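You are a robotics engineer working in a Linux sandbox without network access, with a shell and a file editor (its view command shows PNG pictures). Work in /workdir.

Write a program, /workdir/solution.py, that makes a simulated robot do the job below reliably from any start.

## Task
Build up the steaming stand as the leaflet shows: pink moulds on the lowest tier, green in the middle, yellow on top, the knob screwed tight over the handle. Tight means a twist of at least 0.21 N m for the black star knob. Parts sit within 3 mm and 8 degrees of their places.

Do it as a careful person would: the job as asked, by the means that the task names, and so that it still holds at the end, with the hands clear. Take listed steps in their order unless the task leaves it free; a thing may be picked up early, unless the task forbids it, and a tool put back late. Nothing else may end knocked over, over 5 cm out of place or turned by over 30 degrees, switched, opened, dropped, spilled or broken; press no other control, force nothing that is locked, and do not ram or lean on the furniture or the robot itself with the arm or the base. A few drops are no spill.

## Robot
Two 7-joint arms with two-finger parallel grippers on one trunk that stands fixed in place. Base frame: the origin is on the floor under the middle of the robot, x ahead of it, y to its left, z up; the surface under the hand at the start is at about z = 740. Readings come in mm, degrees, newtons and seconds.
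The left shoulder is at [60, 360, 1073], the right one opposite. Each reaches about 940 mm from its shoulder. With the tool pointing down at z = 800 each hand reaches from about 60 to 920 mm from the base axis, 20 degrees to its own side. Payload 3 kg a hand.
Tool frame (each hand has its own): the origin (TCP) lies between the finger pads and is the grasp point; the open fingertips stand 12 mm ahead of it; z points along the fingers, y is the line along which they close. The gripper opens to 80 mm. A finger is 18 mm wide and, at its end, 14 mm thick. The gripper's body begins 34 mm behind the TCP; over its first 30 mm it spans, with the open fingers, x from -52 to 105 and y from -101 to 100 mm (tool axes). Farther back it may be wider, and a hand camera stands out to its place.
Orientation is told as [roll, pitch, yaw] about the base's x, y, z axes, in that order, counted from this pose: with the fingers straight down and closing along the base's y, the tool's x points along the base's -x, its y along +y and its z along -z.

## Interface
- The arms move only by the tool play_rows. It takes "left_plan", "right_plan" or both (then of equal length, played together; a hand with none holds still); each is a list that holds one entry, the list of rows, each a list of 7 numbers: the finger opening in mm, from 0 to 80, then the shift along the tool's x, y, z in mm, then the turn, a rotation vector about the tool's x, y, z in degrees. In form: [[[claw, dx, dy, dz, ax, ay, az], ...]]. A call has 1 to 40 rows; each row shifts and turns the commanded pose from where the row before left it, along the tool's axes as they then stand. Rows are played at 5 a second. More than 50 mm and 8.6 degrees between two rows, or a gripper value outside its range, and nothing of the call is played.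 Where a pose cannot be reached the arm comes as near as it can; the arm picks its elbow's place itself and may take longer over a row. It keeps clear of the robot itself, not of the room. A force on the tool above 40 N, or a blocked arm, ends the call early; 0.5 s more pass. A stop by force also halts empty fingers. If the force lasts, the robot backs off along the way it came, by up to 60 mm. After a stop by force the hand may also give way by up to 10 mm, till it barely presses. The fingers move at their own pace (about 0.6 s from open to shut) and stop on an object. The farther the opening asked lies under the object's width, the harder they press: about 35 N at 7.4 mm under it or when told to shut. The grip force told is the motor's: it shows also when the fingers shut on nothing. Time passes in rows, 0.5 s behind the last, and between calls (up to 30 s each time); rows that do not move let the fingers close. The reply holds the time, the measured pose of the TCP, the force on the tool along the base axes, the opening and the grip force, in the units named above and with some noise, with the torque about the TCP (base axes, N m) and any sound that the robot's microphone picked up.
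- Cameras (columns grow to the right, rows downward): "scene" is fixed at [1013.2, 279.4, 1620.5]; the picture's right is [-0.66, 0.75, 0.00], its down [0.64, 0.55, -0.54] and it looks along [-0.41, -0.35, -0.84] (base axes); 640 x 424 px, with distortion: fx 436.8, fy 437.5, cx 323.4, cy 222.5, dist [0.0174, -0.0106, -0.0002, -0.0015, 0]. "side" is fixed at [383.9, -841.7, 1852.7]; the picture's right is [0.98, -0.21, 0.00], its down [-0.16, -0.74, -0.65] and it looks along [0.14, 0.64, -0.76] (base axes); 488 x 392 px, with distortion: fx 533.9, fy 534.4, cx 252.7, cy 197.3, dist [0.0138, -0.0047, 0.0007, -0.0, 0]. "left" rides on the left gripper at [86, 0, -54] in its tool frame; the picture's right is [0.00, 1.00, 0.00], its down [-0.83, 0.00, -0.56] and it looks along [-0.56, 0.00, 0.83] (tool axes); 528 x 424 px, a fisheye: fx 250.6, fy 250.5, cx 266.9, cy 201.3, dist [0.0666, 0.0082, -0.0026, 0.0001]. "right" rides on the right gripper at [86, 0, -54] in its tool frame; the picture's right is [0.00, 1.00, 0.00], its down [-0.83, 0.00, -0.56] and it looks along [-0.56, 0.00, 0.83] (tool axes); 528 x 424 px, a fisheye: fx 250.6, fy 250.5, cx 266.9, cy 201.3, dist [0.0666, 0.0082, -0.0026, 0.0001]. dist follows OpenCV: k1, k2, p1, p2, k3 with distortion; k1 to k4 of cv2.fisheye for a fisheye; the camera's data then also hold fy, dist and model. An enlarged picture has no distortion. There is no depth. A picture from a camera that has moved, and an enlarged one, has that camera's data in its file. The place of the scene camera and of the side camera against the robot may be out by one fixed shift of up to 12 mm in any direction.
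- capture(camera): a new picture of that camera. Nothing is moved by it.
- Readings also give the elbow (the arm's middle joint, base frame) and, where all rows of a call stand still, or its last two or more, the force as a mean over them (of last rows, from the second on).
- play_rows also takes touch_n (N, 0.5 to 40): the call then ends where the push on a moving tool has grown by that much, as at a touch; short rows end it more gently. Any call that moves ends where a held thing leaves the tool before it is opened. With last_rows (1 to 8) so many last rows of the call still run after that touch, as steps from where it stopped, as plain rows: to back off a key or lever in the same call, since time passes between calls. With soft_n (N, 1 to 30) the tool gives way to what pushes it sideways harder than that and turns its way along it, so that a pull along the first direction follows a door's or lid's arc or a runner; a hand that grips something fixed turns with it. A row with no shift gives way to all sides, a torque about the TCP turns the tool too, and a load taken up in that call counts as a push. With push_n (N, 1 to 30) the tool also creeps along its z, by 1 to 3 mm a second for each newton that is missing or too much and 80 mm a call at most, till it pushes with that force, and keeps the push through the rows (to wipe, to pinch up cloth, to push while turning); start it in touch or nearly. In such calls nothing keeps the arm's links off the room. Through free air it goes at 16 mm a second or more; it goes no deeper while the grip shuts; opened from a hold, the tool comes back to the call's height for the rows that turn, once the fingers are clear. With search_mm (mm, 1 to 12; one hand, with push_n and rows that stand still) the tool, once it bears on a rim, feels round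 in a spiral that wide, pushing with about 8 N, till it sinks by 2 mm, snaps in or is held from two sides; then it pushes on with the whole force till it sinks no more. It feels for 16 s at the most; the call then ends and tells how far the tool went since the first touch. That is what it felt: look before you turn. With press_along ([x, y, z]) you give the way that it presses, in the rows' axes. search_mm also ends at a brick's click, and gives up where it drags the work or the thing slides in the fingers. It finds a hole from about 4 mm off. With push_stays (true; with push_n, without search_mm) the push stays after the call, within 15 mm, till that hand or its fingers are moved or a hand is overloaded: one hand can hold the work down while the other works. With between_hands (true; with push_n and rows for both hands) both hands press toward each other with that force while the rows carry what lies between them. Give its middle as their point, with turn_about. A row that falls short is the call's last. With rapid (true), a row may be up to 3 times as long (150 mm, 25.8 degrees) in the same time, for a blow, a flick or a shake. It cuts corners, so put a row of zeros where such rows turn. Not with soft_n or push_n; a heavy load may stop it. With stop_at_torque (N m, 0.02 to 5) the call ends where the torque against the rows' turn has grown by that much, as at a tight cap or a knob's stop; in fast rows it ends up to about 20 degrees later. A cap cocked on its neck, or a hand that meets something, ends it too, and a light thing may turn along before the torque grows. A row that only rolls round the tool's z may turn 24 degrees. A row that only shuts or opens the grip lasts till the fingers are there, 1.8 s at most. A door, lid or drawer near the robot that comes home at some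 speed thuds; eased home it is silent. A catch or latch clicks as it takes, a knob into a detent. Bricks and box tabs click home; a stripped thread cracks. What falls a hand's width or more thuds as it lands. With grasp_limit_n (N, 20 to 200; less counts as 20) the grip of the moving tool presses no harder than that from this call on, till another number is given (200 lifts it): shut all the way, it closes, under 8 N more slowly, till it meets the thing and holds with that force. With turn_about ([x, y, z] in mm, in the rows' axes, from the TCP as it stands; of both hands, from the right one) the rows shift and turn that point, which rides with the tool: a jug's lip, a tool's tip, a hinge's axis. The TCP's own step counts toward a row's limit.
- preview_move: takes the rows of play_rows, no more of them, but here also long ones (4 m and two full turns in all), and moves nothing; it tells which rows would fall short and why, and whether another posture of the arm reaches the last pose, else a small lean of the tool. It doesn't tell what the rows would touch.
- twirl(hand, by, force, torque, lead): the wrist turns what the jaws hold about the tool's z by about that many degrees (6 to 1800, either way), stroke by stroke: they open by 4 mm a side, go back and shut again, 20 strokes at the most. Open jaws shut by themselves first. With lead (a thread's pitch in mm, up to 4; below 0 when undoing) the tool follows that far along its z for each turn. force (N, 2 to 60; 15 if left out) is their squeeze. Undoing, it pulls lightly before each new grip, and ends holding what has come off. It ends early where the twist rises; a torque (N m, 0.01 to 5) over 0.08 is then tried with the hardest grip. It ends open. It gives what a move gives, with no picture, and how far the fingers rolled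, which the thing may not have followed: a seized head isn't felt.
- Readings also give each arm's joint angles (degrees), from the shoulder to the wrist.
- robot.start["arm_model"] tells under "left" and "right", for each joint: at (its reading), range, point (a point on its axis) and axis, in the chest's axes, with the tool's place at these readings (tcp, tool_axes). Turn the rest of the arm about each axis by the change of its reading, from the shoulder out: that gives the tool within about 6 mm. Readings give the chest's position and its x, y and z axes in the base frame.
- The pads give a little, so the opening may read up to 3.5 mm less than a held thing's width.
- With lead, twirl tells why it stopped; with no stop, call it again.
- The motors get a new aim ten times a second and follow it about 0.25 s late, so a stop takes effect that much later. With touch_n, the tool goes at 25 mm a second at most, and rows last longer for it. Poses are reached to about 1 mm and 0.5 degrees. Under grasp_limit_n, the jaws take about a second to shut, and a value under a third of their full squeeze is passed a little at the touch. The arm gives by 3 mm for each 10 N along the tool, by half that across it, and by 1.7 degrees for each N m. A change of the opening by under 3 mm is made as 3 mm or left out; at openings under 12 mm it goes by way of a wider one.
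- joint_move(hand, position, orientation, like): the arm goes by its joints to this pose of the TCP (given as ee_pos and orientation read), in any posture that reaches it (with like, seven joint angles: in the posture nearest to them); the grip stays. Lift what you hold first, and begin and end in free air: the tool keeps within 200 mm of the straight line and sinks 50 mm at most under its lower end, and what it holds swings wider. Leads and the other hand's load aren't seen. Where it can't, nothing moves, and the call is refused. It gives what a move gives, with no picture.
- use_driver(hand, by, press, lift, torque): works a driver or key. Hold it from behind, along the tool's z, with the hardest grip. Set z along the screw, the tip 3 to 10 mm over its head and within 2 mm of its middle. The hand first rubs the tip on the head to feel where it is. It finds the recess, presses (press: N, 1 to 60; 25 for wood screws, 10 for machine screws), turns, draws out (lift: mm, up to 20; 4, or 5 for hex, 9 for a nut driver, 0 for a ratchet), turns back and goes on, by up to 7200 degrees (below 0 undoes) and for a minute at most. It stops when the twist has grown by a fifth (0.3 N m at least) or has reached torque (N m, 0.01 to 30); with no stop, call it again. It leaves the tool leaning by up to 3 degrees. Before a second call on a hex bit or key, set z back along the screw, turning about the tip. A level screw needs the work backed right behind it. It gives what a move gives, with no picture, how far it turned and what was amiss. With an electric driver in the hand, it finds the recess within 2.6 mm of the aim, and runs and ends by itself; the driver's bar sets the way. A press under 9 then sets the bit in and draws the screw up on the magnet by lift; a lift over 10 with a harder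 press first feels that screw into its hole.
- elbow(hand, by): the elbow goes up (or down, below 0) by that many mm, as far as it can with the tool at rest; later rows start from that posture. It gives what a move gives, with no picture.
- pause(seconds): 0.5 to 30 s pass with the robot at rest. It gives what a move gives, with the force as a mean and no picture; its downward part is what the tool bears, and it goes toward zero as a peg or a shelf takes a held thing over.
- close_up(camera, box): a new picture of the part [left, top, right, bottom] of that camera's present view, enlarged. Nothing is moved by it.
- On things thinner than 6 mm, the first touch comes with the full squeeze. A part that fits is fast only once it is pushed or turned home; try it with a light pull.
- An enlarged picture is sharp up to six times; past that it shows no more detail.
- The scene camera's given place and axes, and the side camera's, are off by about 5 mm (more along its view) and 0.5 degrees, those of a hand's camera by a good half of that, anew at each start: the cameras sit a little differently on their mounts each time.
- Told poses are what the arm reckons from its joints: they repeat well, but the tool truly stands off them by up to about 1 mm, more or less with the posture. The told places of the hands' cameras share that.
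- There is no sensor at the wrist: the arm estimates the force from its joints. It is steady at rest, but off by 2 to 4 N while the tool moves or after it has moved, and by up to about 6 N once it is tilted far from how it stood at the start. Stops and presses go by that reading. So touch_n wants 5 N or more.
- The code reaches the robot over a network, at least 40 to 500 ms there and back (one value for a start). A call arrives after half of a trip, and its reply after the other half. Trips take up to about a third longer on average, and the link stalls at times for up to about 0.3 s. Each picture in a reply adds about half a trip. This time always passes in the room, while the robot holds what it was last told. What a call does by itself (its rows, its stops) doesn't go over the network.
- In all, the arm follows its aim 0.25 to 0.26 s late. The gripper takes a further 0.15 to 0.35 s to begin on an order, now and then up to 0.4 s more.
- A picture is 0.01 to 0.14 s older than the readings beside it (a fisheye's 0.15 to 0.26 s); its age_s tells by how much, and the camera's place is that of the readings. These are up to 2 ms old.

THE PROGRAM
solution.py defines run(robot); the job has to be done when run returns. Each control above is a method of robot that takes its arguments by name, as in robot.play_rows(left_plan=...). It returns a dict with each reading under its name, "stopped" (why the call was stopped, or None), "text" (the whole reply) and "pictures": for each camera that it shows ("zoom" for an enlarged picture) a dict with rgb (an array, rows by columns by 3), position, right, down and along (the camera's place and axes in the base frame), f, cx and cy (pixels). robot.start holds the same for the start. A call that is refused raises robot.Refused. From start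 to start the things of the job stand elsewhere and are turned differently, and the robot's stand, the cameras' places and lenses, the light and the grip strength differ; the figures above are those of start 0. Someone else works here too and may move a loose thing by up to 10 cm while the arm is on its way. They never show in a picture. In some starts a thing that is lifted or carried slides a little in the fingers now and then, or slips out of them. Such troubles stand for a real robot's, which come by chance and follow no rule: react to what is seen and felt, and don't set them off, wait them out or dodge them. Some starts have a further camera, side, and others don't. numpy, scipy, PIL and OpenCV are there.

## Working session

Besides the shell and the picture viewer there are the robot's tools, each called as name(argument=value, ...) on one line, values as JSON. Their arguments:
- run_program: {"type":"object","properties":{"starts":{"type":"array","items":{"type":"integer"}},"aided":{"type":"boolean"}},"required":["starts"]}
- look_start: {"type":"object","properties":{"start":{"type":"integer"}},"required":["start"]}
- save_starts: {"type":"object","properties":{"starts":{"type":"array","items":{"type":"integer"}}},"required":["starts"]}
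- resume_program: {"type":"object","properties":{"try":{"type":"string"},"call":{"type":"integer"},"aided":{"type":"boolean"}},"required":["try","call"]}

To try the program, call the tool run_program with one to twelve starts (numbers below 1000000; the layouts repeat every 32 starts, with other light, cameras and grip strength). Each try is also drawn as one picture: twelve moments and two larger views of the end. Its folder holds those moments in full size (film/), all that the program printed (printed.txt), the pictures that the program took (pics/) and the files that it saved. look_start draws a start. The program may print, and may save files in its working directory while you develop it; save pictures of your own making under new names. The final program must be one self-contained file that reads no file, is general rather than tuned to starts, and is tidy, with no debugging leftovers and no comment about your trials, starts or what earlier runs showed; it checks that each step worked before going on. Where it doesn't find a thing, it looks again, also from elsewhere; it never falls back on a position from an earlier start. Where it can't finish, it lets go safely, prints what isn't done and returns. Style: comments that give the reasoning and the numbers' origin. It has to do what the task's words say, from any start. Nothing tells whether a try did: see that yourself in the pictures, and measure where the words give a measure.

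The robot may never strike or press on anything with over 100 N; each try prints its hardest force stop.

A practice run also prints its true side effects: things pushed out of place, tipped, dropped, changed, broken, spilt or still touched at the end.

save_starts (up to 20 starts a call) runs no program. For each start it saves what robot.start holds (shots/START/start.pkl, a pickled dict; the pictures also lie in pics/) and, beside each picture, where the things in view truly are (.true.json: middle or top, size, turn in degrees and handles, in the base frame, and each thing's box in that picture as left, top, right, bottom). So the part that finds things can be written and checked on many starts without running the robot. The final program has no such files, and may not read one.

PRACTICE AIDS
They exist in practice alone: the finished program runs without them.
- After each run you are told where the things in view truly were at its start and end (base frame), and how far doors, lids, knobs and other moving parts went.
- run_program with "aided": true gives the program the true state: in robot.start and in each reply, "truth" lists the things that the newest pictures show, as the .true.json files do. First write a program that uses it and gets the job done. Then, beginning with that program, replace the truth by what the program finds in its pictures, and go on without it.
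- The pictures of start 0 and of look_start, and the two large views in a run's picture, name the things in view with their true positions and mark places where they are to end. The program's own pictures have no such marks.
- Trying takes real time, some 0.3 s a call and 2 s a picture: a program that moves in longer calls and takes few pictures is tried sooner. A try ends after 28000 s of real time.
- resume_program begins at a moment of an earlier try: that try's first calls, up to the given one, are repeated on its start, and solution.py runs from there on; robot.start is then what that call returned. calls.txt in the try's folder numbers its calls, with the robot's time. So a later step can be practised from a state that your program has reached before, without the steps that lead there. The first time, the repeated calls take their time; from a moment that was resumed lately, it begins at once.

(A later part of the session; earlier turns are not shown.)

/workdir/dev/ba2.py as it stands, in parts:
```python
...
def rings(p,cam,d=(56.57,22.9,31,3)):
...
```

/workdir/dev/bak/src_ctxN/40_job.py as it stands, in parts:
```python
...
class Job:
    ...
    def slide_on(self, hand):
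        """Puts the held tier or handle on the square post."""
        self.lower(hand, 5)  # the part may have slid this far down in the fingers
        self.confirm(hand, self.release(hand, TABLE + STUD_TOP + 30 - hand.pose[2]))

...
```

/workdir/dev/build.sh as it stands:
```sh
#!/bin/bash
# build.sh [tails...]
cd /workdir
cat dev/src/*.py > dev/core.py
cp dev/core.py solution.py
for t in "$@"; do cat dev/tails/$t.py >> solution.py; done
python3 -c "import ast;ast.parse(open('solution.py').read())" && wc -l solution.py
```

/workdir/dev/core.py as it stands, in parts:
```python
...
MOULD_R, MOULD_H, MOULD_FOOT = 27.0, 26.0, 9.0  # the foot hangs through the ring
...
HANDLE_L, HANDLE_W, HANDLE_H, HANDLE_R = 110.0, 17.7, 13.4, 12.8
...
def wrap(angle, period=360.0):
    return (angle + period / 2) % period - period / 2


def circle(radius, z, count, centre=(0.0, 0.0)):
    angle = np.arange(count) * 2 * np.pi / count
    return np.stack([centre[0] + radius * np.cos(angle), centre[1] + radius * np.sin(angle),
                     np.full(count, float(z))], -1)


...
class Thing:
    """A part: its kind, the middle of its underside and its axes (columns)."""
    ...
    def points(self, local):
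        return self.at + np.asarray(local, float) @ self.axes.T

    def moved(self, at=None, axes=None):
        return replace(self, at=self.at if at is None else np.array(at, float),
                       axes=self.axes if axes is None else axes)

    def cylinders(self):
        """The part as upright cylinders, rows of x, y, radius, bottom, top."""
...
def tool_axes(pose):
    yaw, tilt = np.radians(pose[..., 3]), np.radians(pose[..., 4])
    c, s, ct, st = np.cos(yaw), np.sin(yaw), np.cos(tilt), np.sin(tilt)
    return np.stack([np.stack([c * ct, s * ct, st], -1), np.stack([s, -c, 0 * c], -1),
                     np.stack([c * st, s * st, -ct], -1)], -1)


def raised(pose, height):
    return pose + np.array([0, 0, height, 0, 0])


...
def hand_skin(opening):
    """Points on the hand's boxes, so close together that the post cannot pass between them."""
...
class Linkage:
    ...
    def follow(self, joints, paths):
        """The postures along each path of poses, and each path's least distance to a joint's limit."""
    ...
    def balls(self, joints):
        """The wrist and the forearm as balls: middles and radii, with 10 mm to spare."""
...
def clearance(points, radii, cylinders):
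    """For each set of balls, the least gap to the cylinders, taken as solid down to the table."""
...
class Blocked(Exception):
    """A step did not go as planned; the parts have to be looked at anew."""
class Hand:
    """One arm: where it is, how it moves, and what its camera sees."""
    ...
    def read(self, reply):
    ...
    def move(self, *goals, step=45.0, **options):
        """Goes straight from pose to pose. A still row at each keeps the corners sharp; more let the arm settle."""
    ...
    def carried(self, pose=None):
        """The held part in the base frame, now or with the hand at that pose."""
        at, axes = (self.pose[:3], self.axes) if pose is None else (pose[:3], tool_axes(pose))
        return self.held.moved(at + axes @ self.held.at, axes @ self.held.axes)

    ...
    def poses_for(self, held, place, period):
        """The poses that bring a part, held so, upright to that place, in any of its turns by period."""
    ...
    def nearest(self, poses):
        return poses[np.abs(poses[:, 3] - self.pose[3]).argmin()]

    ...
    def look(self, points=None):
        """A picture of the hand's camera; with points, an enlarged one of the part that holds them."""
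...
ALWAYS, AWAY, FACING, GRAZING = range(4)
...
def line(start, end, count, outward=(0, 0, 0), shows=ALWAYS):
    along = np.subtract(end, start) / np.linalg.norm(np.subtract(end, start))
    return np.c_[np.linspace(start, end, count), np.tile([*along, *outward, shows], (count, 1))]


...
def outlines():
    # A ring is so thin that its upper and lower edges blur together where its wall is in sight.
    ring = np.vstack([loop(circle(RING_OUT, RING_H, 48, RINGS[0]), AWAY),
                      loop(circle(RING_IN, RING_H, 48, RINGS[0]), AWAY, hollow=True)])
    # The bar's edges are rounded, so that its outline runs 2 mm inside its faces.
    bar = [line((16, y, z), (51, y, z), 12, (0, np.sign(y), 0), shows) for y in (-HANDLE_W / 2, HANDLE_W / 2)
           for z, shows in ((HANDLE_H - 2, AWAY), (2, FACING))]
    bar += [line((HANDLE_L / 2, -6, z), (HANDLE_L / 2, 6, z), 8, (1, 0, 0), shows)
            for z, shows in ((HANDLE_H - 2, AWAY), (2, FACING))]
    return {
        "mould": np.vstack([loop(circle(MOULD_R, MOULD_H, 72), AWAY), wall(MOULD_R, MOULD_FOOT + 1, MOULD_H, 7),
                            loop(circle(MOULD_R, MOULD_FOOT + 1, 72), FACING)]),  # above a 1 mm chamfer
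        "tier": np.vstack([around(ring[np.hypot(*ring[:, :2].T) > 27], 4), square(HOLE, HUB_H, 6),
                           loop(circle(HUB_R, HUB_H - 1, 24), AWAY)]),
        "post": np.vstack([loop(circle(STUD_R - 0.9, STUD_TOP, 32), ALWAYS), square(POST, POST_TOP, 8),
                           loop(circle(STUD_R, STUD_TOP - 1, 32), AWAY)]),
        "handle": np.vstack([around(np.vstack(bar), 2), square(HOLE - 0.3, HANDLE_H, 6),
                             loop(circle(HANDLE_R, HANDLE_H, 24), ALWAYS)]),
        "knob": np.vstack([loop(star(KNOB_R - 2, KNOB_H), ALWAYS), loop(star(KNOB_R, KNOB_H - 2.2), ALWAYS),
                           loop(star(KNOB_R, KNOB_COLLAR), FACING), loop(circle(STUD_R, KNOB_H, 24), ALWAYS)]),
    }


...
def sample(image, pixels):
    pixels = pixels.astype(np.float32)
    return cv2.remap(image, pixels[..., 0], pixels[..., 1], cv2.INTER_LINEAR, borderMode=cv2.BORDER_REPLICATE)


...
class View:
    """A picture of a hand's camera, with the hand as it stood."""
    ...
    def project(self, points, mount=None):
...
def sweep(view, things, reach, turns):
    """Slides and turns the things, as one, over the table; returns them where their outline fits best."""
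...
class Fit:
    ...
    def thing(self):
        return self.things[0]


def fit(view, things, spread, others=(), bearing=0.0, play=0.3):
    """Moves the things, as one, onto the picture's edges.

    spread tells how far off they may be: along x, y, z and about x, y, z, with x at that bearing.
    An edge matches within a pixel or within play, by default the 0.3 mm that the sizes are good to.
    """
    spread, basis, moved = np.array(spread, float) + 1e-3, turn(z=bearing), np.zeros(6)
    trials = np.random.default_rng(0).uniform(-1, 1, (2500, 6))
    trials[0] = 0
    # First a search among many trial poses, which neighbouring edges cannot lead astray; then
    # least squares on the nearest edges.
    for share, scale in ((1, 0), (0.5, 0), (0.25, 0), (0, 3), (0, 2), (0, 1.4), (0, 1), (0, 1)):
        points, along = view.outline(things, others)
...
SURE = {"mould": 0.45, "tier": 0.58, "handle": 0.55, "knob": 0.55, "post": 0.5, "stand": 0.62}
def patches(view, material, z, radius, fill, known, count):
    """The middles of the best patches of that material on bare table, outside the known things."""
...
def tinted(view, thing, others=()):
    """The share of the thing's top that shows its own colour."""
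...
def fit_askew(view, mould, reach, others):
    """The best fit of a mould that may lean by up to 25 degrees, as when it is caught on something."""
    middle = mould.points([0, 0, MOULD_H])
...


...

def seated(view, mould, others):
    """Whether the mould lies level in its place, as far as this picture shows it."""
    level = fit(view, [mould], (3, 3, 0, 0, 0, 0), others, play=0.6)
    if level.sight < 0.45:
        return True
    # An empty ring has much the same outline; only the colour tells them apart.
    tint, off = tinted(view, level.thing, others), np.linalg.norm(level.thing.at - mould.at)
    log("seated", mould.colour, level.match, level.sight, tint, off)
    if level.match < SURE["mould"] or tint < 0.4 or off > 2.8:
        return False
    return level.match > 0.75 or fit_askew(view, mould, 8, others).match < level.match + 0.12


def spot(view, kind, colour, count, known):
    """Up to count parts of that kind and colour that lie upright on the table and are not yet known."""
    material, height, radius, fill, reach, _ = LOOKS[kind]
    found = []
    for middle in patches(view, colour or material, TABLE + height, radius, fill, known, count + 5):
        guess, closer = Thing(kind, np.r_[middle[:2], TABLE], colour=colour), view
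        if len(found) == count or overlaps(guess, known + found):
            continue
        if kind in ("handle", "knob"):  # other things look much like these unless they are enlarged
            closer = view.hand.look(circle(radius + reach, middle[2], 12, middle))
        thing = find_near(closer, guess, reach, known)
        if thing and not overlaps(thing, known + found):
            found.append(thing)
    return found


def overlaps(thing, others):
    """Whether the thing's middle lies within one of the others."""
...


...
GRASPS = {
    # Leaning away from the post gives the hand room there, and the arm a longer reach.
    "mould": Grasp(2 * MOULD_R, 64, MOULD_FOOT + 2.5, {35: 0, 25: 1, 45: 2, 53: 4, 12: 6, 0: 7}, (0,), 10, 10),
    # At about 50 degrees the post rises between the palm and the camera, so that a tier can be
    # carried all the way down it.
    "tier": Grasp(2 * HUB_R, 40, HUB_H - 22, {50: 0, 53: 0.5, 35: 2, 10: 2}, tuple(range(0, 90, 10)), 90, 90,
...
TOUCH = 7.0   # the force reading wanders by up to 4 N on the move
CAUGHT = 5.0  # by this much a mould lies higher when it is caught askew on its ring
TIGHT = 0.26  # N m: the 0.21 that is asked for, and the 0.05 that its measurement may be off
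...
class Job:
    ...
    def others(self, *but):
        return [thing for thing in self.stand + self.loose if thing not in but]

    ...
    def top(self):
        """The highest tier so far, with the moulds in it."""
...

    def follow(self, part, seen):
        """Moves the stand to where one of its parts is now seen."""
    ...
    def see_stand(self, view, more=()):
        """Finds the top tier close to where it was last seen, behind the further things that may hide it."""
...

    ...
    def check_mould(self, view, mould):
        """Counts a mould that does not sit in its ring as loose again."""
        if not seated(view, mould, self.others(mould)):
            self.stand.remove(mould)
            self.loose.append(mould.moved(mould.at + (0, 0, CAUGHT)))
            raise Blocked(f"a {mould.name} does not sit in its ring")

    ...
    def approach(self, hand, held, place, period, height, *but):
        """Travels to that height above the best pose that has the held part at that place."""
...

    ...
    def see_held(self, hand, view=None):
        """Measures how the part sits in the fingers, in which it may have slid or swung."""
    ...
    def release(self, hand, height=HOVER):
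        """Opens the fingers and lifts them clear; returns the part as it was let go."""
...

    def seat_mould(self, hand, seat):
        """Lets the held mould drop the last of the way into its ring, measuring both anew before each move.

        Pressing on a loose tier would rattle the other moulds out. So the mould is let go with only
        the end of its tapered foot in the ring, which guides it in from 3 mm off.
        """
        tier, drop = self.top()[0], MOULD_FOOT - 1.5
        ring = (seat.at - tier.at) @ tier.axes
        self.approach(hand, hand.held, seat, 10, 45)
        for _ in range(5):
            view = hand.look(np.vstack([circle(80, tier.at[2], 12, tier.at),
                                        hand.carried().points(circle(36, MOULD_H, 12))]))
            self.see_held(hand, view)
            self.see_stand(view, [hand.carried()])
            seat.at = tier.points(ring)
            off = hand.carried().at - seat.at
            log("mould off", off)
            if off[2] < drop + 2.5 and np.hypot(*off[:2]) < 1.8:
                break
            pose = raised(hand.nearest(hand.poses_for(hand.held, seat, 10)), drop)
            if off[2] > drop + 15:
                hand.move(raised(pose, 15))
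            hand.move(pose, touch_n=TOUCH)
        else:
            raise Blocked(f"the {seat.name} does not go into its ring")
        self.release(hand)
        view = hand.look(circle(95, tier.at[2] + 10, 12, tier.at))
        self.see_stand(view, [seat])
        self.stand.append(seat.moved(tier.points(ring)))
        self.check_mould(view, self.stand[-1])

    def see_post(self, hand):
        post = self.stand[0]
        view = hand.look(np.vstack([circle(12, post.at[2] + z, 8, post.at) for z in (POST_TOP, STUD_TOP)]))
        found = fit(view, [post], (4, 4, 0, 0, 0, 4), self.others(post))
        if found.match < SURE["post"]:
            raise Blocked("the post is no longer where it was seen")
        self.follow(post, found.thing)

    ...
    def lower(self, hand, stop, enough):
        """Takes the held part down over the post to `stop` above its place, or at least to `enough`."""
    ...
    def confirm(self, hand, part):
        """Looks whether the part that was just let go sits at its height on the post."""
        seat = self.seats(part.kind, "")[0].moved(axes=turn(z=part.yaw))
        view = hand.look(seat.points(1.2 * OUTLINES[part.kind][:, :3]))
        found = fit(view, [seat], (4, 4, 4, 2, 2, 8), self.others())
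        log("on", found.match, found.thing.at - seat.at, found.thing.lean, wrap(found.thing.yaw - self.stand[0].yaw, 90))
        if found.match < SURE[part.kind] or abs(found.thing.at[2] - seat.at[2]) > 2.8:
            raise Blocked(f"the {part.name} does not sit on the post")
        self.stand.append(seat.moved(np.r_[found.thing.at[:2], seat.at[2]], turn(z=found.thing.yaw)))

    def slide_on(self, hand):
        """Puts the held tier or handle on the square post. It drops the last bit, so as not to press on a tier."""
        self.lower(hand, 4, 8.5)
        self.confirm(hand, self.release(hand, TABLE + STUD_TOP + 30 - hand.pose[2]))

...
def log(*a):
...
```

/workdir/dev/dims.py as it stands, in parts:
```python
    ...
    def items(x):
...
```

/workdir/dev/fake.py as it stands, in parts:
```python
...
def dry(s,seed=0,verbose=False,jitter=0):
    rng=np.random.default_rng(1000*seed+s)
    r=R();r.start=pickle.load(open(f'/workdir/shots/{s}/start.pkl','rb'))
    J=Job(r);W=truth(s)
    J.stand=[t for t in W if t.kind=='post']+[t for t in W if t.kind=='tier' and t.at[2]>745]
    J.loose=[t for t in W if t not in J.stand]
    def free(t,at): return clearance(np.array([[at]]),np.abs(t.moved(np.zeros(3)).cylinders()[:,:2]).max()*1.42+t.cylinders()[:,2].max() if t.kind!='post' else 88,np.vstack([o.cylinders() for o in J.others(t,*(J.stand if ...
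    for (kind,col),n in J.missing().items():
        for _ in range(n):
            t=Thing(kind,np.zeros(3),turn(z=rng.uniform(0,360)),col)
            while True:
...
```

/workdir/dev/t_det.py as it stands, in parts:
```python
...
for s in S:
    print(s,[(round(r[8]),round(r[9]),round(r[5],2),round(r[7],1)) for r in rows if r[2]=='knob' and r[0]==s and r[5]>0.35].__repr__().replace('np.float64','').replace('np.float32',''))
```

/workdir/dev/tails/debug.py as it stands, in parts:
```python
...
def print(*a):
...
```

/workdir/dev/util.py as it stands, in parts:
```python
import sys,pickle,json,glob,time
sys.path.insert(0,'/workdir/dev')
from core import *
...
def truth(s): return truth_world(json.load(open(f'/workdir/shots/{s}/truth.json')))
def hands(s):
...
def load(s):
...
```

View /workdir/runs/032_start27/film.png

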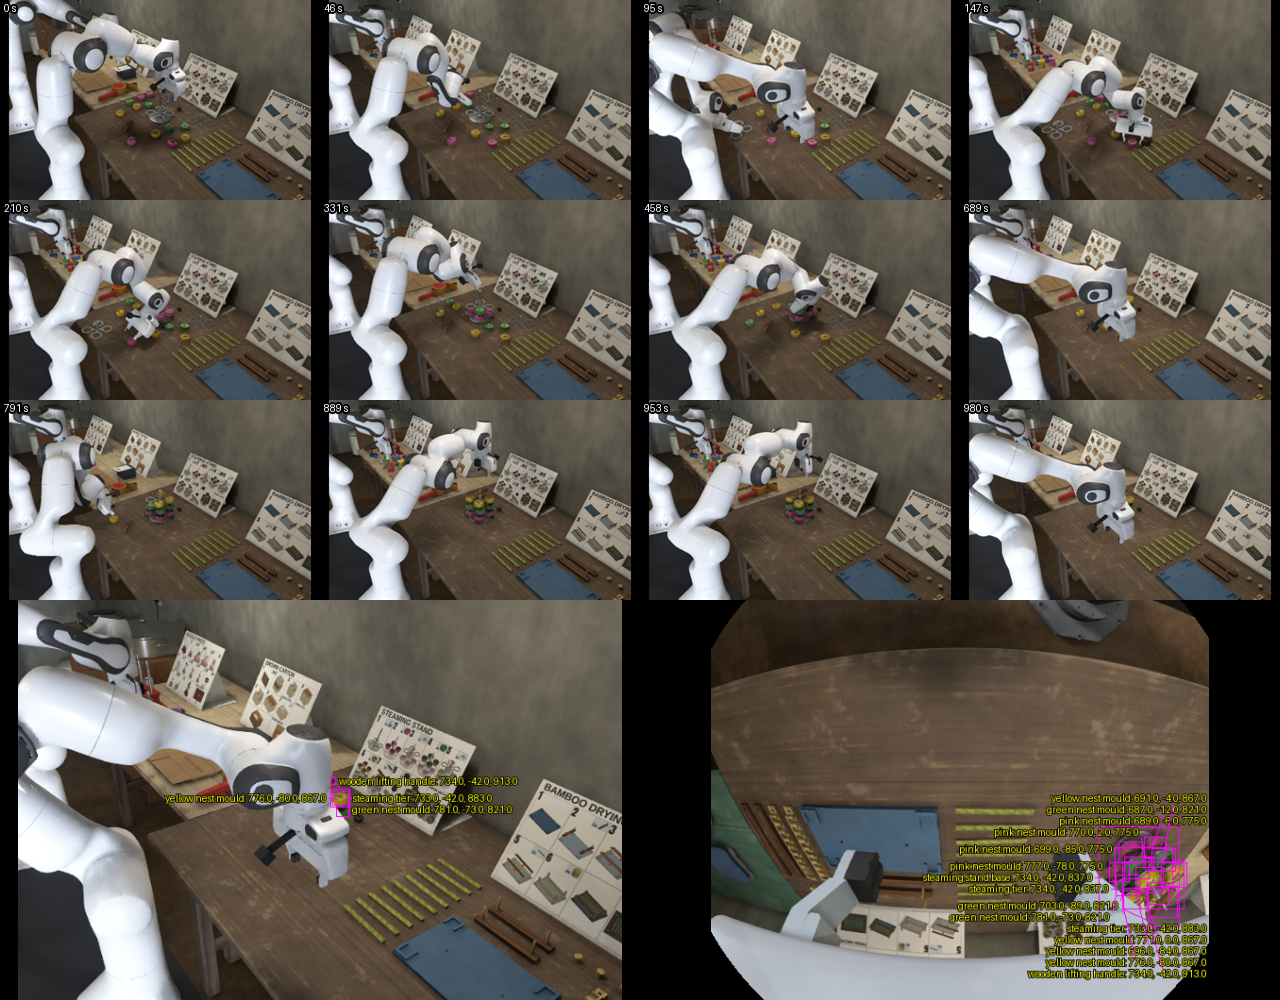

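```bash
cd /workdir; cat > dev/ed.py <<'EOF'
M='/workdir/dev/src/20_motion.py';V='/workdir/dev/src/30_vision.py';J='/workdir/dev/src/40_job.py';P='/workdir/dev/src/10_parts.py'
def sub(path, old, new):
    s=open(path).read()
    assert s.count(old)==1, (path, old[:70], s.count(old))
    open(path,'w').write(s.replace(old,new))
def between(path, start, end, new):
    s=open(path).read()
    assert s.count(start)==1, (start, s.count(start))
    a=s.index(start);b=s.index(end,a+1)
    open(path,'w').write(s[:a]+new+s[b:])
EOF
cd dev; python3 - <<'EOF'
from ed import *
sub(V,'''            for z, shows in ((HANDLE_H - 2, AWAY), (2, FACING))]
    return {''','''            for z, shows in ((HANDLE_H - 2, AWAY), (2, FACING))]
    # Where the rounding begins, a second edge shows, which must not be taken for the bar's end.
    bar.append(line((HANDLE_L / 2 - 2.4, -6, HANDLE_H - 0.4), (HANDLE_L / 2 - 2.4, 6, HANDLE_H - 0.4), 8))
    return {''')
sub(V,'bearing=0.0, play=0.3):','bearing=0.0, play=0.45):')
sub(V,'by default the 0.3 mm that the sizes are good to.','by default what the parts\' sizes are good to.')
between(V,'def seated(view','def spot(view','''def seated(view, mould, others, level_tier):
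    """Whether the mould lies in its ring, as far as this picture shows it."""
    found = fit(view, [mould], (3, 3, 0, 0, 0, 0), others, play=0.6)
    if found.sight < 0.45:
        return True
    # An empty ring has much the same outline; only the colour tells them apart.
    tint, off = tinted(view, found.thing, others), np.linalg.norm(found.thing.at - mould.at)
    log("seated", mould.colour, found.match, found.sight, tint, off)
    if found.match < SURE["mould"] or tint < 0.4 or off > 2.6:
        return False
    return not level_tier or found.match > 0.7 or fit_askew(view, mould, 8, others).match < found.match + 0.2


''')
sub(J,'''        if not seated(view, mould, self.others(mould)):''','''        if not seated(view, mould, self.others(mould), level_tier=len(self.top()) == 5):''')
between(J,'    def seat_mould(self','    def see_post(self','''    def seat_mould(self, hand, seat):
        """Brings the held mould just over its ring, measuring both anew before each move, and lets it in."""
        tier = self.top()[0]
        ring = (seat.at - tier.at) @ tier.axes
        self.approach(hand, hand.held, seat, 10, 45)
        for _ in range(5):
            view = hand.look(np.vstack([circle(80, tier.at[2], 12, tier.at),
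                                        hand.carried().points(circle(36, MOULD_H, 12))]))
            self.see_held(hand, view)
            self.see_stand(view, [hand.carried()])
            seat.at = tier.points(ring)
            off = hand.carried().at - seat.at
            log("mould off", off)
            pose = hand.nearest(hand.poses_for(hand.held, seat, 10))
            # The foot has a millimetre of play in the ring.
            if off[2] < MOULD_FOOT + 4 and np.hypot(*off[:2]) < 1.3:
                break
            hand.move(raised(pose, MOULD_FOOT + 1), touch_n=TOUCH)
        else:
            raise Blocked(f"the {seat.name} cannot be brought over its ring")
        hand.move(raised(pose, DROP), touch_n=TOUCH)
        log("mould end", hand.carried().at - seat.at)
        self.release(hand)
        view = hand.look(circle(95, tier.at[2] + 10, 12, tier.at))
        self.see_stand(view, [seat])
        self.stand.append(seat.moved(tier.points(ring)))
        self.check_mould(view, self.stand[-1])

''')
sub(J,'''CAUGHT = 5.0 ''','''# Parts are let go this far above their places. Pressing on a loose tier, or a fall of over 4 mm
# onto it, can rattle the moulds out of their rings.
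DROP = 1.7
CAUGHT = 5.0 ''')
sub(J,'''        """Puts the held tier or handle on the square post. It drops the last bit, so as not to press on a tier."""
        self.lower(hand, 4, 8.5)
''','''        """Puts the held tier or handle on the square post."""
        self.lower(hand, DROP, 7)  # it may have slid 5 mm down in the fingers
''')
sub(J,'abs(found.thing.at[2] - seat.at[2]) > 2.8:','found.thing.at[2] > seat.at[2] + 2.8:')
EOF
cd ..; dev/build.sh debug; cat dev/util.py | head -30; cat > dev/knobs.py <<'EOF'
import sys;sys.path.insert(0,'/workdir/dev')
import core,pickle
from util import *
class R: pass
out={}
for s in range(32):
    r=R();r.start=pickle.load(open(f'/workdir/shots/{s}/start.pkl','rb'));W=truth(s);best=(0,None)
    for side in ('left','right'):
        h=Hand(r,side);v=View(h.lens,h)
        for m in patches(v,'grey',758,13,0.3,[],14):
            g=Thing('knob',np.r_[m[:2],740])
            if overlaps(g,W): continue
            f=fit(v,sweep(v,[g],10,[0]),(3,3,0,0,0,5),())
            dark=sample(v.rgb,v.project(f.thing.points(circle(10,20,12)))[None]).mean()
            sc=f.match-dark/200
            if sc>best[0]: best=(sc,f.thing.at,f.match,dark)
    post=[t for t in W if t.kind=='post'][0];hd=[t for t in W if t.kind=='handle']
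    out[s]=best[1] if best[0]>0.25 else None
    print(s,'post',np.round(post.at[:2]),'knob',None if best[1] is None else (np.round(best[1][:2]),round(best[0],2),round(np.linalg.norm(best[1]-post.at))),'handle',hd and (np.round(hd[0].at[:2]),round(hd[0].yaw),round(np.linalg.norm(hd[0].at-post.at))),len(W))
pickle.dump(out,open('/workdir/dev/knobs.pkl','wb'))
EOF
timeout 400 python3 dev/knobs.py 2>&1 | sed 's/array//g; s/np.float64//g' | head -40
```

```text
1635 solution.py
import sys,pickle,json,glob,time
sys.path.insert(0,'/workdir/dev')
from core import *
from PIL import Image
np.set_printoptions(suppress=True,precision=2,linewidth=170)
class FR: pass
def truth_world(T):
    out=[]
    for t in T:
        n=t['name'];at=np.r_[t['centre'][:2],TABLE]
        if 'mould' in n: out.append(Thing('mould',at,colour=n.split()[0]))
        elif 'tier' in n: out.append(Thing('tier',at,turn(z=t['yaw'])))
        elif 'base' in n: out+=[Thing('post',at,turn(z=t['yaw'])),Thing('tier',at+[0,0,LOWEST_TIER],turn(z=t['yaw']))]
        elif 'handle' in n: out.append(Thing('handle',at,turn(z=t['yaw'])))
    return out
def truth(s): return truth_world(json.load(open(f'/workdir/shots/{s}/truth.json')))
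def hands(s):
    r=FR();r.start=pickle.load(open(f'/workdir/shots/{s%32}/start.pkl','rb'))
    return {h:Hand(r,h) for h in ('left','right')}
def load(s):
    f=sorted(glob.glob(f'/workdir/runs/01[0-4]_start{s}/log.pkl'))[-1]
    log,am=pickle.load(open(f,'rb'));H=hands(s);out=[]
    for tag,side,pic,tool in log:
        h=H[side];h.pose[:3],h.axes,h.width=tool
        if tag=='start': h.brown=np.median(chroma(pic['rgb'])[30:260,90:-90],axis=(0,1))
        v=View(pic,h);v.tag=tag;out.append(v)
    return out,H
def draw(v,P,s=2,col=(255,0,0),im=None,gamma=0.75):
    if im is None:
        im=cv2.resize(v.rgb,None,fx=s,fy=s,interpolation=cv2.INTER_CUBIC);im=(255*(im/255.)**gamma).astype(np.uint8)
0 post [656. -30.] knob (([ 416., -255.]), (0.33), 330) handle (([532.,   2.]), -90, 128) 17
1 post [ 666. -139.] knob (([ 452., -238.]), (0.3), 236) handle (([449.,   4.]), -73, 260) 17
2 post [657.  35.] knob (([489., -74.]), (0.47), 200) handle (([ 562., -110.]), -87, 173) 17
3 post [679. -15.] knob (([762., 350.]), (0.18), 375) handle (([498., -73.]), -88, 190) 17
4 post [706. -80.] knob (([ 593., -131.]), (0.54), 124) handle (([851., -52.]), -6, 148) 17
5 post [699.  31.] knob (([ 582., -129.]), (0.55), 199) handle (([514.,  59.]), -172, 187) 17
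6 post [ 634. -121.] knob (([ 635., -314.]), (0.5), 193) handle (([510., -42.]), -98, 147) 17
7 post [653.  63.] knob (([456., -56.]), (0.6), 230) handle (([515.,  82.]), -92, 139) 17
8 post [723. -23.] knob (([499., -91.]), (0.45), 234) handle (([579., -40.]), -104, 145) 17
9 post [712. -16.] knob (([ 607., -159.]), (0.5), 178) handle (([563., -38.]), 43, 151) 17
10 post [673. -66.] knob (([783., 312.]), (0.27), 393) handle (([503., -45.]), 9, 171) 17
11 post [680.  78.] knob (([442., -66.]), (0.46), 278) handle (([515., 143.]), 22, 177) 17
12 post [673. -35.] knob (([ 481., -285.]), (0.41), 315) handle (([536.,  19.]), -104, 147) 17
13 post [680. -30.] knob (([535., -53.]), (0.63), 147) handle (([477.,   2.]), 87, 206) 17
14 post [633.  27.] knob (([445., -47.]), (0.48), 202) handle (([404., 104.]), 39, 242) 17
15 post [650. -29.] knob (([ 427., -155.]), (0.34), 256) handle (([464.,  -7.]), 177, 187) 17
16 post [ 689. -219.] knob (([ 465., -175.]), (0.63), 228) handle (([462., -75.]), -21, 269) 17
17 post [665. -23.] knob (([ 568., -163.]), (0.39), 170) handle (([549., -39.]), -95, 117) 17
18 post [650. -53.] knob (([ 529., -104.]), (0.52), 131) handle (([420.,  19.]), -16, 241) 17
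19 post [649. -79.] knob (([760., 298.]), (0.22), 393) handle (([ 448., -106.]), -104, 203) 17
20 post [656. -19.] knob (([ 519., -236.]), (0.27), 257) handle (([602., 193.]), -86, 219) 17
21 post [664. -17.] knob (([ 445., -285.]), (0.18), 346) handle (([535.,   9.]), -79, 132) 17
22 post [653. -21.] knob (([751., 531.]), (0.18), 561) handle (([440.,  88.]), 71, 239) 17
23 post [ 611. -147.] knob (([ 547., -324.]), (0.38), 188) handle (([438., -50.]), -12, 198) 17
24 post [646. -28.] knob (([ 696., -159.]), (0.7), 140) handle (([524., -69.]), -106, 129) 17
25 post [701.  21.] knob (([563., -95.]), (0.5), 181) handle (([593.,  80.]), -93, 123) 17
26 post [667. -16.] knob (([ 537., -221.]), (0.58), 243) handle (([550.,   1.]), 102, 118) 17
27 post [734. -42.] knob (([873., -61.]), (0.46), 140) handle (([521., -17.]), 38, 214) 17
28 post [733.  15.] knob (([593., -29.]), (0.53), 147) handle (([476., 131.]), -55, 282) 17
29 post [652. -45.] knob (([539.,  12.]), (0.58), 127) handle (([462., 172.]), 92, 288) 17
30 post [647.  42.] knob (([533., -41.]), (0.53), 141) handle (([531.,  69.]), -103, 119) 17
31 post [719.   6.] knob (([ 626., -212.]), (0.48), 237) handle (([594.,  26.]), -80, 127) 17
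```

```bash
cd /workdir; cat > /tmp/x.py <<'EOF'
import sys;sys.path.insert(0,'/workdir/dev')
from util import *
for s,thing in ((27,Thing('knob',np.array([876.,-57,740]))),(4,None)):
    W=truth(s);thing=thing or [t for t in W if t.kind=='handle'][0]
    obs=np.vstack([t.cylinders() for t in W if t is not thing]);g=GRASPS[thing.kind]
    st=np.vstack([t.cylinders() for t in W if t.kind=='post' or t.at[2]>745])
    for side,h in hands(s).items():
        rows=[]
        for tilt in range(-10,70,5):
            ax=tool_axes(np.array([0,0,0,0,tilt]));hh=g.floor+9*(abs(ax[2,0])+abs(ax[2,2]))
            yaws=h.yaws(5);P=np.c_[np.zeros((len(yaws),3)),yaws,np.full(len(yaws),tilt)]
            P[:,:3]=thing.at-tool_axes(P)@((0,0,3)+ax.T@(0,0,-hh))
            post,sl=h.arm.follow(h.arm.home,np.linspace(h.home,P,13,axis=1)[:,1:])
            pts=P[:,None,:3]+hand_skin(g.opening)@tool_axes(P).transpose(0,2,1);b,r=h.arm.balls(post[:,-1])
            gs=clearance(pts,0.,obs[obs[:,4]>741+g.floor]);gb=np.minimum(clearance(b,r,obs),(b[...,2]-r).min(1)-740);gt=pts[:,hand_skin(g.opening)[:,2]<-20,2].min(1)-740
            rows+=[(min(a-5,x,y,z),P[k,3],tilt,a,x,y,z,wrap(thing.yaw-P[k,3],180),*np.round(post[k,-1])) for k,(a,x,y,z) in enumerate(zip(sl,gs,gb,gt))]
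        rows=np.array(sorted(rows,reverse=True));print(s,side,'score yaw tilt slack skin balls table twist');
        if thing.kind=='handle':
            print(np.round(rows[:3]).astype(int));rows=rows[abs(rows[:,7])<=47]
        print(np.round(rows[:7].clip(-999)).astype(int))
EOF
timeout 300 python3 /tmp/x.py
```

```text
27 left score yaw tilt slack skin balls table twist
[[-999  300   65 -999  -14   15   -6   60   22   96   22   20   55   28   86]
 [-999  300   60 -999  -10   12    0   60   23   97   19   17   46   29   97]
 [-999  300   55 -999   -6   10    6   60   14   81   29   49   37   17   93]
 [-999  300   50 -999   -2    1   12   60   23   90   11   29   40   29  107]
 [-999  300   45 -999    2    4   19   60   24   92    9   24   30   33  117]
 [-999  300   40 -999    5    4   25   60   24   80    6   42   33   30  117]
 [-999  300   35 -999    8   30   31   60   21   68   11   64   31   20  116]]
27 right score yaw tilt slack skin balls table twist
[[   3  405   40    8    4   24   25  -45   -6   91   52   48  -48   23 -201]
 [   3  405   35    8    3   11   31  -45   -2   90   49   44  -44   29 -201]
 [   2  385   30    7    6    6   37  -25    5   85   34   42  -44   31 -171]
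 [   2  380   30    7    6    6   37  -20    6   84   31   42  -45   31 -163]
 [   2  390   30    7    4    4   37  -30    4   86   37   42  -43   31 -179]
 [   1  400   35   11    1   15   31  -40   -2   88   45   46  -45   27 -193]
 [   0  385   35   12    0   13   31  -25    3   84   33   47  -49   23 -166]]
4 left score yaw tilt slack skin balls table twist
[[-9223372036854775808                  300                   65 -9223372036854775808                  -18                   16                  -12
                    54                   20                   94                   21                   26                   64                   27
                    78]
 [-9223372036854775808                  300                   60 -9223372036854775808                  -12                   23                   -6
                    54                   22                   93                   17                   26                   58                   26
                    87]
 [-9223372036854775808                  300                   55 -9223372036854775808                  -10                   29                    1
                    54                   23                   94                   13                   24                   51                   28
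                    98]]
[[-999  220   65 -999   14  322  -12  -46  -24   57   29   52    9   75   44]
 [-999  220   60 -999   14  -96   -6  -46   17  106   34   20   10  122   60]
 [-999  220   55 -999   14  109    1  -46   -1   58   32   79   11   66   58]
 [-999  220   50 -999   15  367    7  -46  -27   52   33   58    4   61   53]
 [-999  220   45 -999   18  188   13  -46   -2   72    9   33   -1  101   45]
 [-999  220   40 -999   20  400   19  -46  -20   50   25   57    9   53   55]
 [-999  220   35 -999   24  -37   25  -46   39  111   20   -5    2  129   63]]
4 right score yaw tilt slack skin balls table twist
[[  -1  395   35   18   11   -1   25  -41   -2   81   36   58  -49   19 -177]
 [  -2  395   40   14    3   -2   19  -41   -4   82   38   60  -55   12 -173]
 [  -2  400   40   14   -2    8   19  -46   -7   84   43   60  -53   15 -184]]
[[  -1  395   35   18   11   -1   25  -41   -2   81   36   58  -49   19 -177]
 [  -2  395   40   14    3   -2   19  -41   -4   82   38   60  -55   12 -173]
 [  -2  400   40   14   -2    8   19  -46   -7   84   43   60  -53   15 -184]
 [  -5  400   35   17    5   -5   25  -46   -4   82   41   58  -47   20 -186]
 [ -11  390   35   20   13  -11   25  -36    0   79   32   59  -50   18 -168]
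 [ -11  325   55    2  -11   -7    1   29   30   85   -5   37  -63   51  -76]
 [ -13  330   60   10  -13  -11   -6   24   31   81   -8   45  -71   46  -68]]/tmp/x.py:19: RuntimeWarning: invalid value encountered in cast
  print(np.round(rows[:3]).astype(int));rows=rows[abs(rows[:,7])<=47]
```

run_program(starts=[5,8,9,1], aided=true)

```text
start 5: the program ran to its end; ended at 776 s after 391 calls; force stops 1, the hardest at 40 N; side effects: none; picture: runs/035_start5/film.png
truly, at the start (base frame, mm): steaming stand base middle [699.0, 31.0, 837.0], turned -79.0 degrees; pink nest mould middle [611.0, 165.0, 753.0], turned -90.0 degrees; pink nest mould middle [801.0, -243.0, 753.0], turned -30.0 degrees; pink nest mould middle [781.0, 255.0, 753.0], turned 44.0 degrees; pink nest mould middle [481.0, -22.0, 753.0], turned 25.0 degrees; steaming tier middle [901.0, 150.0, 763.0], turned -90.0 degrees; green nest mould middle [679.0, 256.0, 753.0], turned -68.0 degrees; green nest mould middle [549.0, -228.0, 753.0], turned 89.0 degrees; green nest mould middle [781.0, -125.0, 753.0], turned 44.0 degrees; green nest mould middle [781.0, 165.0, 753.0], turned 111.0 degrees; steaming tier middle [901.0, -110.0, 763.0], turned -90.0 degrees; yellow nest mould middle [452.0, 212.0, 753.0], turned 29.0 degrees; yellow nest mould middle [682.0, -120.0, 753.0], turned -9.0 degrees; yellow nest mould middle [931.0, -250.0, 753.0], turned -61.0 degrees; yellow nest mould middle [696.0, 165.0, 753.0], turned 111.0 degrees; wooden lifting handle middle [514.0, 59.0, 747.0], turned -172.0 degrees
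truly, at the end (base frame, mm): steaming stand base middle [699.0, 31.0, 837.0], turned -79.0 degrees; pink nest mould middle [730.0, 78.0, 775.0], turned 40.0 degrees; pink nest mould middle [667.0, -15.0, 775.0], turned -20.0 degrees; pink nest mould middle [651.0, 63.0, 775.0], turned 4.0 degrees; pink nest mould middle [745.0, 0.0, 775.0], turned 24.0 degrees; steaming tier middle [698.0, 31.0, 837.0], turned -80.0 degrees; green nest mould middle [745.0, 0.0, 821.0], turned 71.0 degrees; green nest mould middle [729.0, 81.0, 826.0], turned 110.0 degrees; green nest mould middle [652.0, 64.0, 821.0], turned -135.0 degrees; green nest mould middle [666.0, -15.0, 821.0], turned -129.0 degrees; steaming tier middle [699.0, 31.0, 883.0], turned 14.0 degrees; yellow nest mould middle [727.0, 79.0, 867.0], turned 148.0 degrees; yellow nest mould middle [647.0, 59.0, 872.0], turned 151.0 degrees; yellow nest mould middle [951.0, -235.0, 753.0], turned -53.0 degrees; yellow nest mould middle [670.0, -18.0, 867.0], turned -12.0 degrees; wooden lifting handle middle [460.0, 120.0, 747.0], turned -165.0 degrees
[408s c207] Setback: the yellow mould slipped out of the fingers.
[545s c276] Setback: no grip can put the yellow mould on.
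[584s c295] Setback: no grip can put the yellow mould on.
[604s c305] Setback: the handle is no longer where it was seen.
[641s c327] Setback: no grip can put the yellow mould on.
[678s c346] Setback: no grip can put the yellow mould on.
[725s c366] Setback: no grip can put the yellow mould on.
[766s c386] Setback: no grip can put the yellow mould on.
[776s c390] Not done, because no grip can put the yellow mould on. Still to go on: 1 x yellow mould, 1 x handle, 1 x knob.

start 8: the program ran to its end; ended at 1092 s after 425 calls; force stops 0; side effects: none; picture: runs/035_start8/film.png
truly, at the start (base frame, mm): steaming stand base middle [723.0, -23.0, 837.0], turned -88.0 degrees; pink nest mould middle [449.0, 7.0, 753.0], turned 127.0 degrees; pink nest mould middle [727.0, -288.0, 753.0], turned -44.0 degrees; pink nest mould middle [556.0, 199.0, 753.0], turned 147.0 degrees; pink nest mould middle [606.0, -146.0, 753.0], turned 94.0 degrees; steaming tier middle [901.0, 100.0, 763.0], turned -90.0 degrees; green nest mould middle [464.0, 108.0, 753.0], turned -119.0 degrees; green nest mould middle [499.0, -161.0, 753.0], turned 111.0 degrees; green nest mould middle [700.0, -170.0, 753.0], turned 57.0 degrees; green nest mould middle [781.0, 115.0, 753.0], turned 111.0 degrees; steaming tier middle [897.0, -118.0, 763.0], turned -92.0 degrees; yellow nest mould middle [693.0, 202.0, 753.0], turned -28.0 degrees; yellow nest mould middle [868.0, -280.0, 753.0], turned 99.0 degrees; yellow nest mould middle [552.0, -286.0, 753.0], turned -104.0 degrees; yellow nest mould middle [606.0, 103.0, 753.0], turned 110.0 degrees; wooden lifting handle middle [579.0, -40.0, 747.0], turned -104.0 degrees
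truly, at the end (base frame, mm): steaming stand base middle [723.0, -23.0, 837.0], turned -88.0 degrees; pink nest mould middle [681.0, 16.0, 775.0], turned -94.0 degrees; pink nest mould middle [684.0, -64.0, 775.0], turned 168.0 degrees; pink nest mould middle [764.0, -61.0, 775.0], turned -105.0 degrees; pink nest mould middle [761.0, 19.0, 775.0], turned 103.0 degrees; steaming tier middle [723.0, -23.0, 883.0], turned -95.0 degrees; green nest mould middle [764.0, -62.0, 821.0], turned -91.0 degrees; green nest mould middle [683.0, 17.0, 821.0], turned 147.0 degrees; green nest mould middle [684.0, -63.0, 821.0], turned 4.0 degrees; green nest mould middle [766.0, 16.0, 827.0], turned 87.0 degrees; steaming tier middle [723.0, -23.0, 837.0], turned -89.0 degrees; yellow nest mould middle [684.0, -60.0, 878.0], turned 90.0 degrees; yellow nest mould middle [684.0, 23.0, 873.0], turned 128.0 degrees; yellow nest mould middle [552.0, -286.0, 753.0], turned -104.0 degrees; yellow nest mould middle [641.0, 264.0, 753.0], turned 66.0 degrees; wooden lifting handle middle [579.0, -40.0, 747.0], turned -104.0 degrees
[437s c186] Setback: the post is no longer where it was seen.
[622s c264] Setback: a yellow mould does not sit in its ring.
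[664s c279] Setback: the fingers shut to 31 mm, not on the yellow mould.
[703s c295] Setback: the fingers shut to 26 mm, not on the yellow mould.
[750s c313] Setback: the fingers shut to 26 mm, not on the yellow mould.
[893s c359] Setback: the stand cannot be found.
[1034s c402] Setback: the stand cannot be found.
[1078s c418] Setback: the fingers shut to 26 mm, not on the yellow mould.
[1091s c424] Not done, because the fingers shut to 26 mm, not on the yellow mould. Still to go on: 2 x yellow mould, 1 x handle, 1 x knob.

start 9: the program ran to its end; ended at 613 s after 321 calls; force stops 0; side effects: none; picture: runs/035_start9/film.png
truly, at the start (base frame, mm): steaming stand base middle [712.0, -16.0, 837.0], turned -83.0 degrees; pink nest mould middle [447.0, -6.0, 753.0], turned 105.0 degrees; pink nest mould middle [693.0, -187.0, 753.0], turned -60.0 degrees; pink nest mould middle [868.0, 252.0, 753.0], turned -86.0 degrees; pink nest mould middle [466.0, -123.0, 753.0], turned -179.0 degrees; steaming tier middle [902.0, 100.0, 763.0], turned -91.0 degrees; green nest mould middle [703.0, 226.0, 753.0], turned -64.0 degrees; green nest mould middle [636.0, -296.0, 753.0], turned -140.0 degrees; green nest mould middle [722.0, -283.0, 753.0], turned 82.0 degrees; green nest mould middle [772.0, 116.0, 753.0], turned 108.0 degrees; steaming tier middle [888.0, -130.0, 763.0], turned -82.0 degrees; yellow nest mould middle [644.0, 133.0, 753.0], turned 156.0 degrees; yellow nest mould middle [476.0, -241.0, 753.0], turned -11.0 degrees; yellow nest mould middle [857.0, -282.0, 753.0], turned -115.0 degrees; yellow nest mould middle [441.0, 122.0, 753.0], turned -109.0 degrees; wooden lifting handle middle [563.0, -38.0, 747.0], turned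 43.0 degrees
truly, at the end (base frame, mm): steaming stand base middle [712.0, -16.0, 837.0], turned -83.0 degrees; pink nest mould middle [755.0, -51.0, 775.0], turned 95.0 degrees; pink nest mould middle [667.0, 19.0, 775.0], turned 61.0 degrees; pink nest mould middle [747.0, 29.0, 775.0], turned 145.0 degrees; pink nest mould middle [676.0, -60.0, 775.0], turned 100.0 degrees; steaming tier middle [712.0, -16.0, 837.0], turned -78.0 degrees; green nest mould middle [741.0, 37.0, 828.0], turned 19.0 degrees; green nest mould middle [440.0, -121.0, 753.0], turned 115.0 degrees; green nest mould middle [660.0, 15.0, 827.0], turned -112.0 degrees; green nest mould middle [442.0, -1.0, 753.0], turned 11.0 degrees; steaming tier middle [888.0, -130.0, 763.0], turned -82.0 degrees; yellow nest mould middle [644.0, 133.0, 753.0], turned 156.0 degrees; yellow nest mould middle [476.0, -241.0, 753.0], turned -11.0 degrees; yellow nest mould middle [857.0, -282.0, 753.0], turned -115.0 degrees; yellow nest mould middle [441.0, 122.0, 753.0], turned -109.0 degrees; wooden lifting handle middle [563.0, -38.0, 747.0], turned 43.0 degrees
[325s c171] Setback: the stand is no longer where it was seen.
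[382s c199] Setback: the stand is no longer where it was seen.
[423s c221] Setback: the stand is no longer where it was seen.
[465s c243] Setback: the stand is no longer where it was seen.
[508s c265] Setback: the stand is no longer where it was seen.
[550s c287] Setback: the stand is no longer where it was seen.
[595s c310] Setback: the stand is no longer where it was seen.
[613s c320] Not done, because the stand is no longer where it was seen. Still to go on: 1 x tier, 2 x green mould, 4 x yellow mould, 1 x handle, 1 x knob.

start 1: the program ran to its end; ended at 609 s after 318 calls; force stops 0; side effects: none; picture: runs/035_start1/film.png
truly, at the start (base frame, mm): steaming stand base middle [666.0, -139.0, 837.0], turned -91.0 degrees; pink nest mould middle [471.0, -121.0, 753.0], turned -141.0 degrees; pink nest mould middle [855.0, -400.0, 753.0], turned -82.0 degrees; pink nest mould middle [723.0, 124.0, 753.0], turned 93.0 degrees; pink nest mould middle [372.0, -253.0, 753.0], turned 63.0 degrees; steaming tier middle [851.0, 0.0, 763.0], turned -90.0 degrees; green nest mould middle [649.0, 101.0, 753.0], turned -91.0 degrees; green nest mould middle [615.0, -411.0, 753.0], turned -5.0 degrees; green nest mould middle [708.0, -276.0, 753.0], turned 51.0 degrees; green nest mould middle [731.0, 15.0, 753.0], turned 111.0 degrees; steaming tier middle [851.0, -260.0, 763.0], turned -90.0 degrees; yellow nest mould middle [544.0, -5.0, 753.0], turned -78.0 degrees; yellow nest mould middle [557.0, -285.0, 753.0], turned 63.0 degrees; yellow nest mould middle [748.0, -414.0, 753.0], turned -89.0 degrees; yellow nest mould middle [632.0, -5.0, 753.0], turned 95.0 degrees; wooden lifting handle middle [449.0, 4.0, 747.0], turned -73.0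 degrees
truly, at the end (base frame, mm): steaming stand base middle [666.0, -139.0, 837.0], turned -91.0 degrees; pink nest mould middle [627.0, -98.0, 775.0], turned 50.0 degrees; pink nest mould middle [625.0, -178.0, 775.0], turned -53.0 degrees; pink nest mould middle [707.0, -100.0, 775.0], turned -56.0 degrees; pink nest mould middle [705.0, -180.0, 775.0], turned 83.0 degrees; steaming tier middle [851.0, 0.0, 763.0], turned -90.0 degrees; green nest mould middle [625.0, -177.0, 821.0], turned -131.0 degrees; green nest mould middle [705.0, -180.0, 821.0], turned 32.0 degrees; green nest mould middle [539.0, 124.0, 767.0], turned 30.0 degrees; green nest mould middle [627.0, -97.0, 821.0], turned -156.0 degrees; steaming tier middle [667.0, -139.0, 837.0], turned -91.0 degrees; yellow nest mould middle [544.0, -5.0, 753.0], turned -78.0 degrees; yellow nest mould middle [557.0, -285.0, 753.0], turned 63.0 degrees; yellow nest mould middle [748.0, -414.0, 753.0], turned -89.0 degrees; yellow nest mould middle [632.0, -5.0, 753.0], turned 95.0 degrees; wooden lifting handle middle [449.0, 4.0, 747.0], turned -73.0 degrees
[351s c178] Setback: a green mould does not sit in its ring.
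[395s c199] Setback: the green mould is no longer where it was seen.
[435s c222] Setback: the fingers shut to 26 mm, not on the green mould.
[462s c238] Setback: the fingers shut to 26 mm, not on the green mould.
[492s c257] Setback: the green mould is no longer where it was seen.
[546s c285] Setback: the green mould is no longer where it was seen.
[589s c306] Setback: the green mould does not sit in the fingers as it should.
[608s c317] Not done, because the green mould does not sit in the fingers as it should. Still to go on: 1 x tier, 1 x green mould, 4 x yellow mould, 1 x handle, 1 x knob.
```

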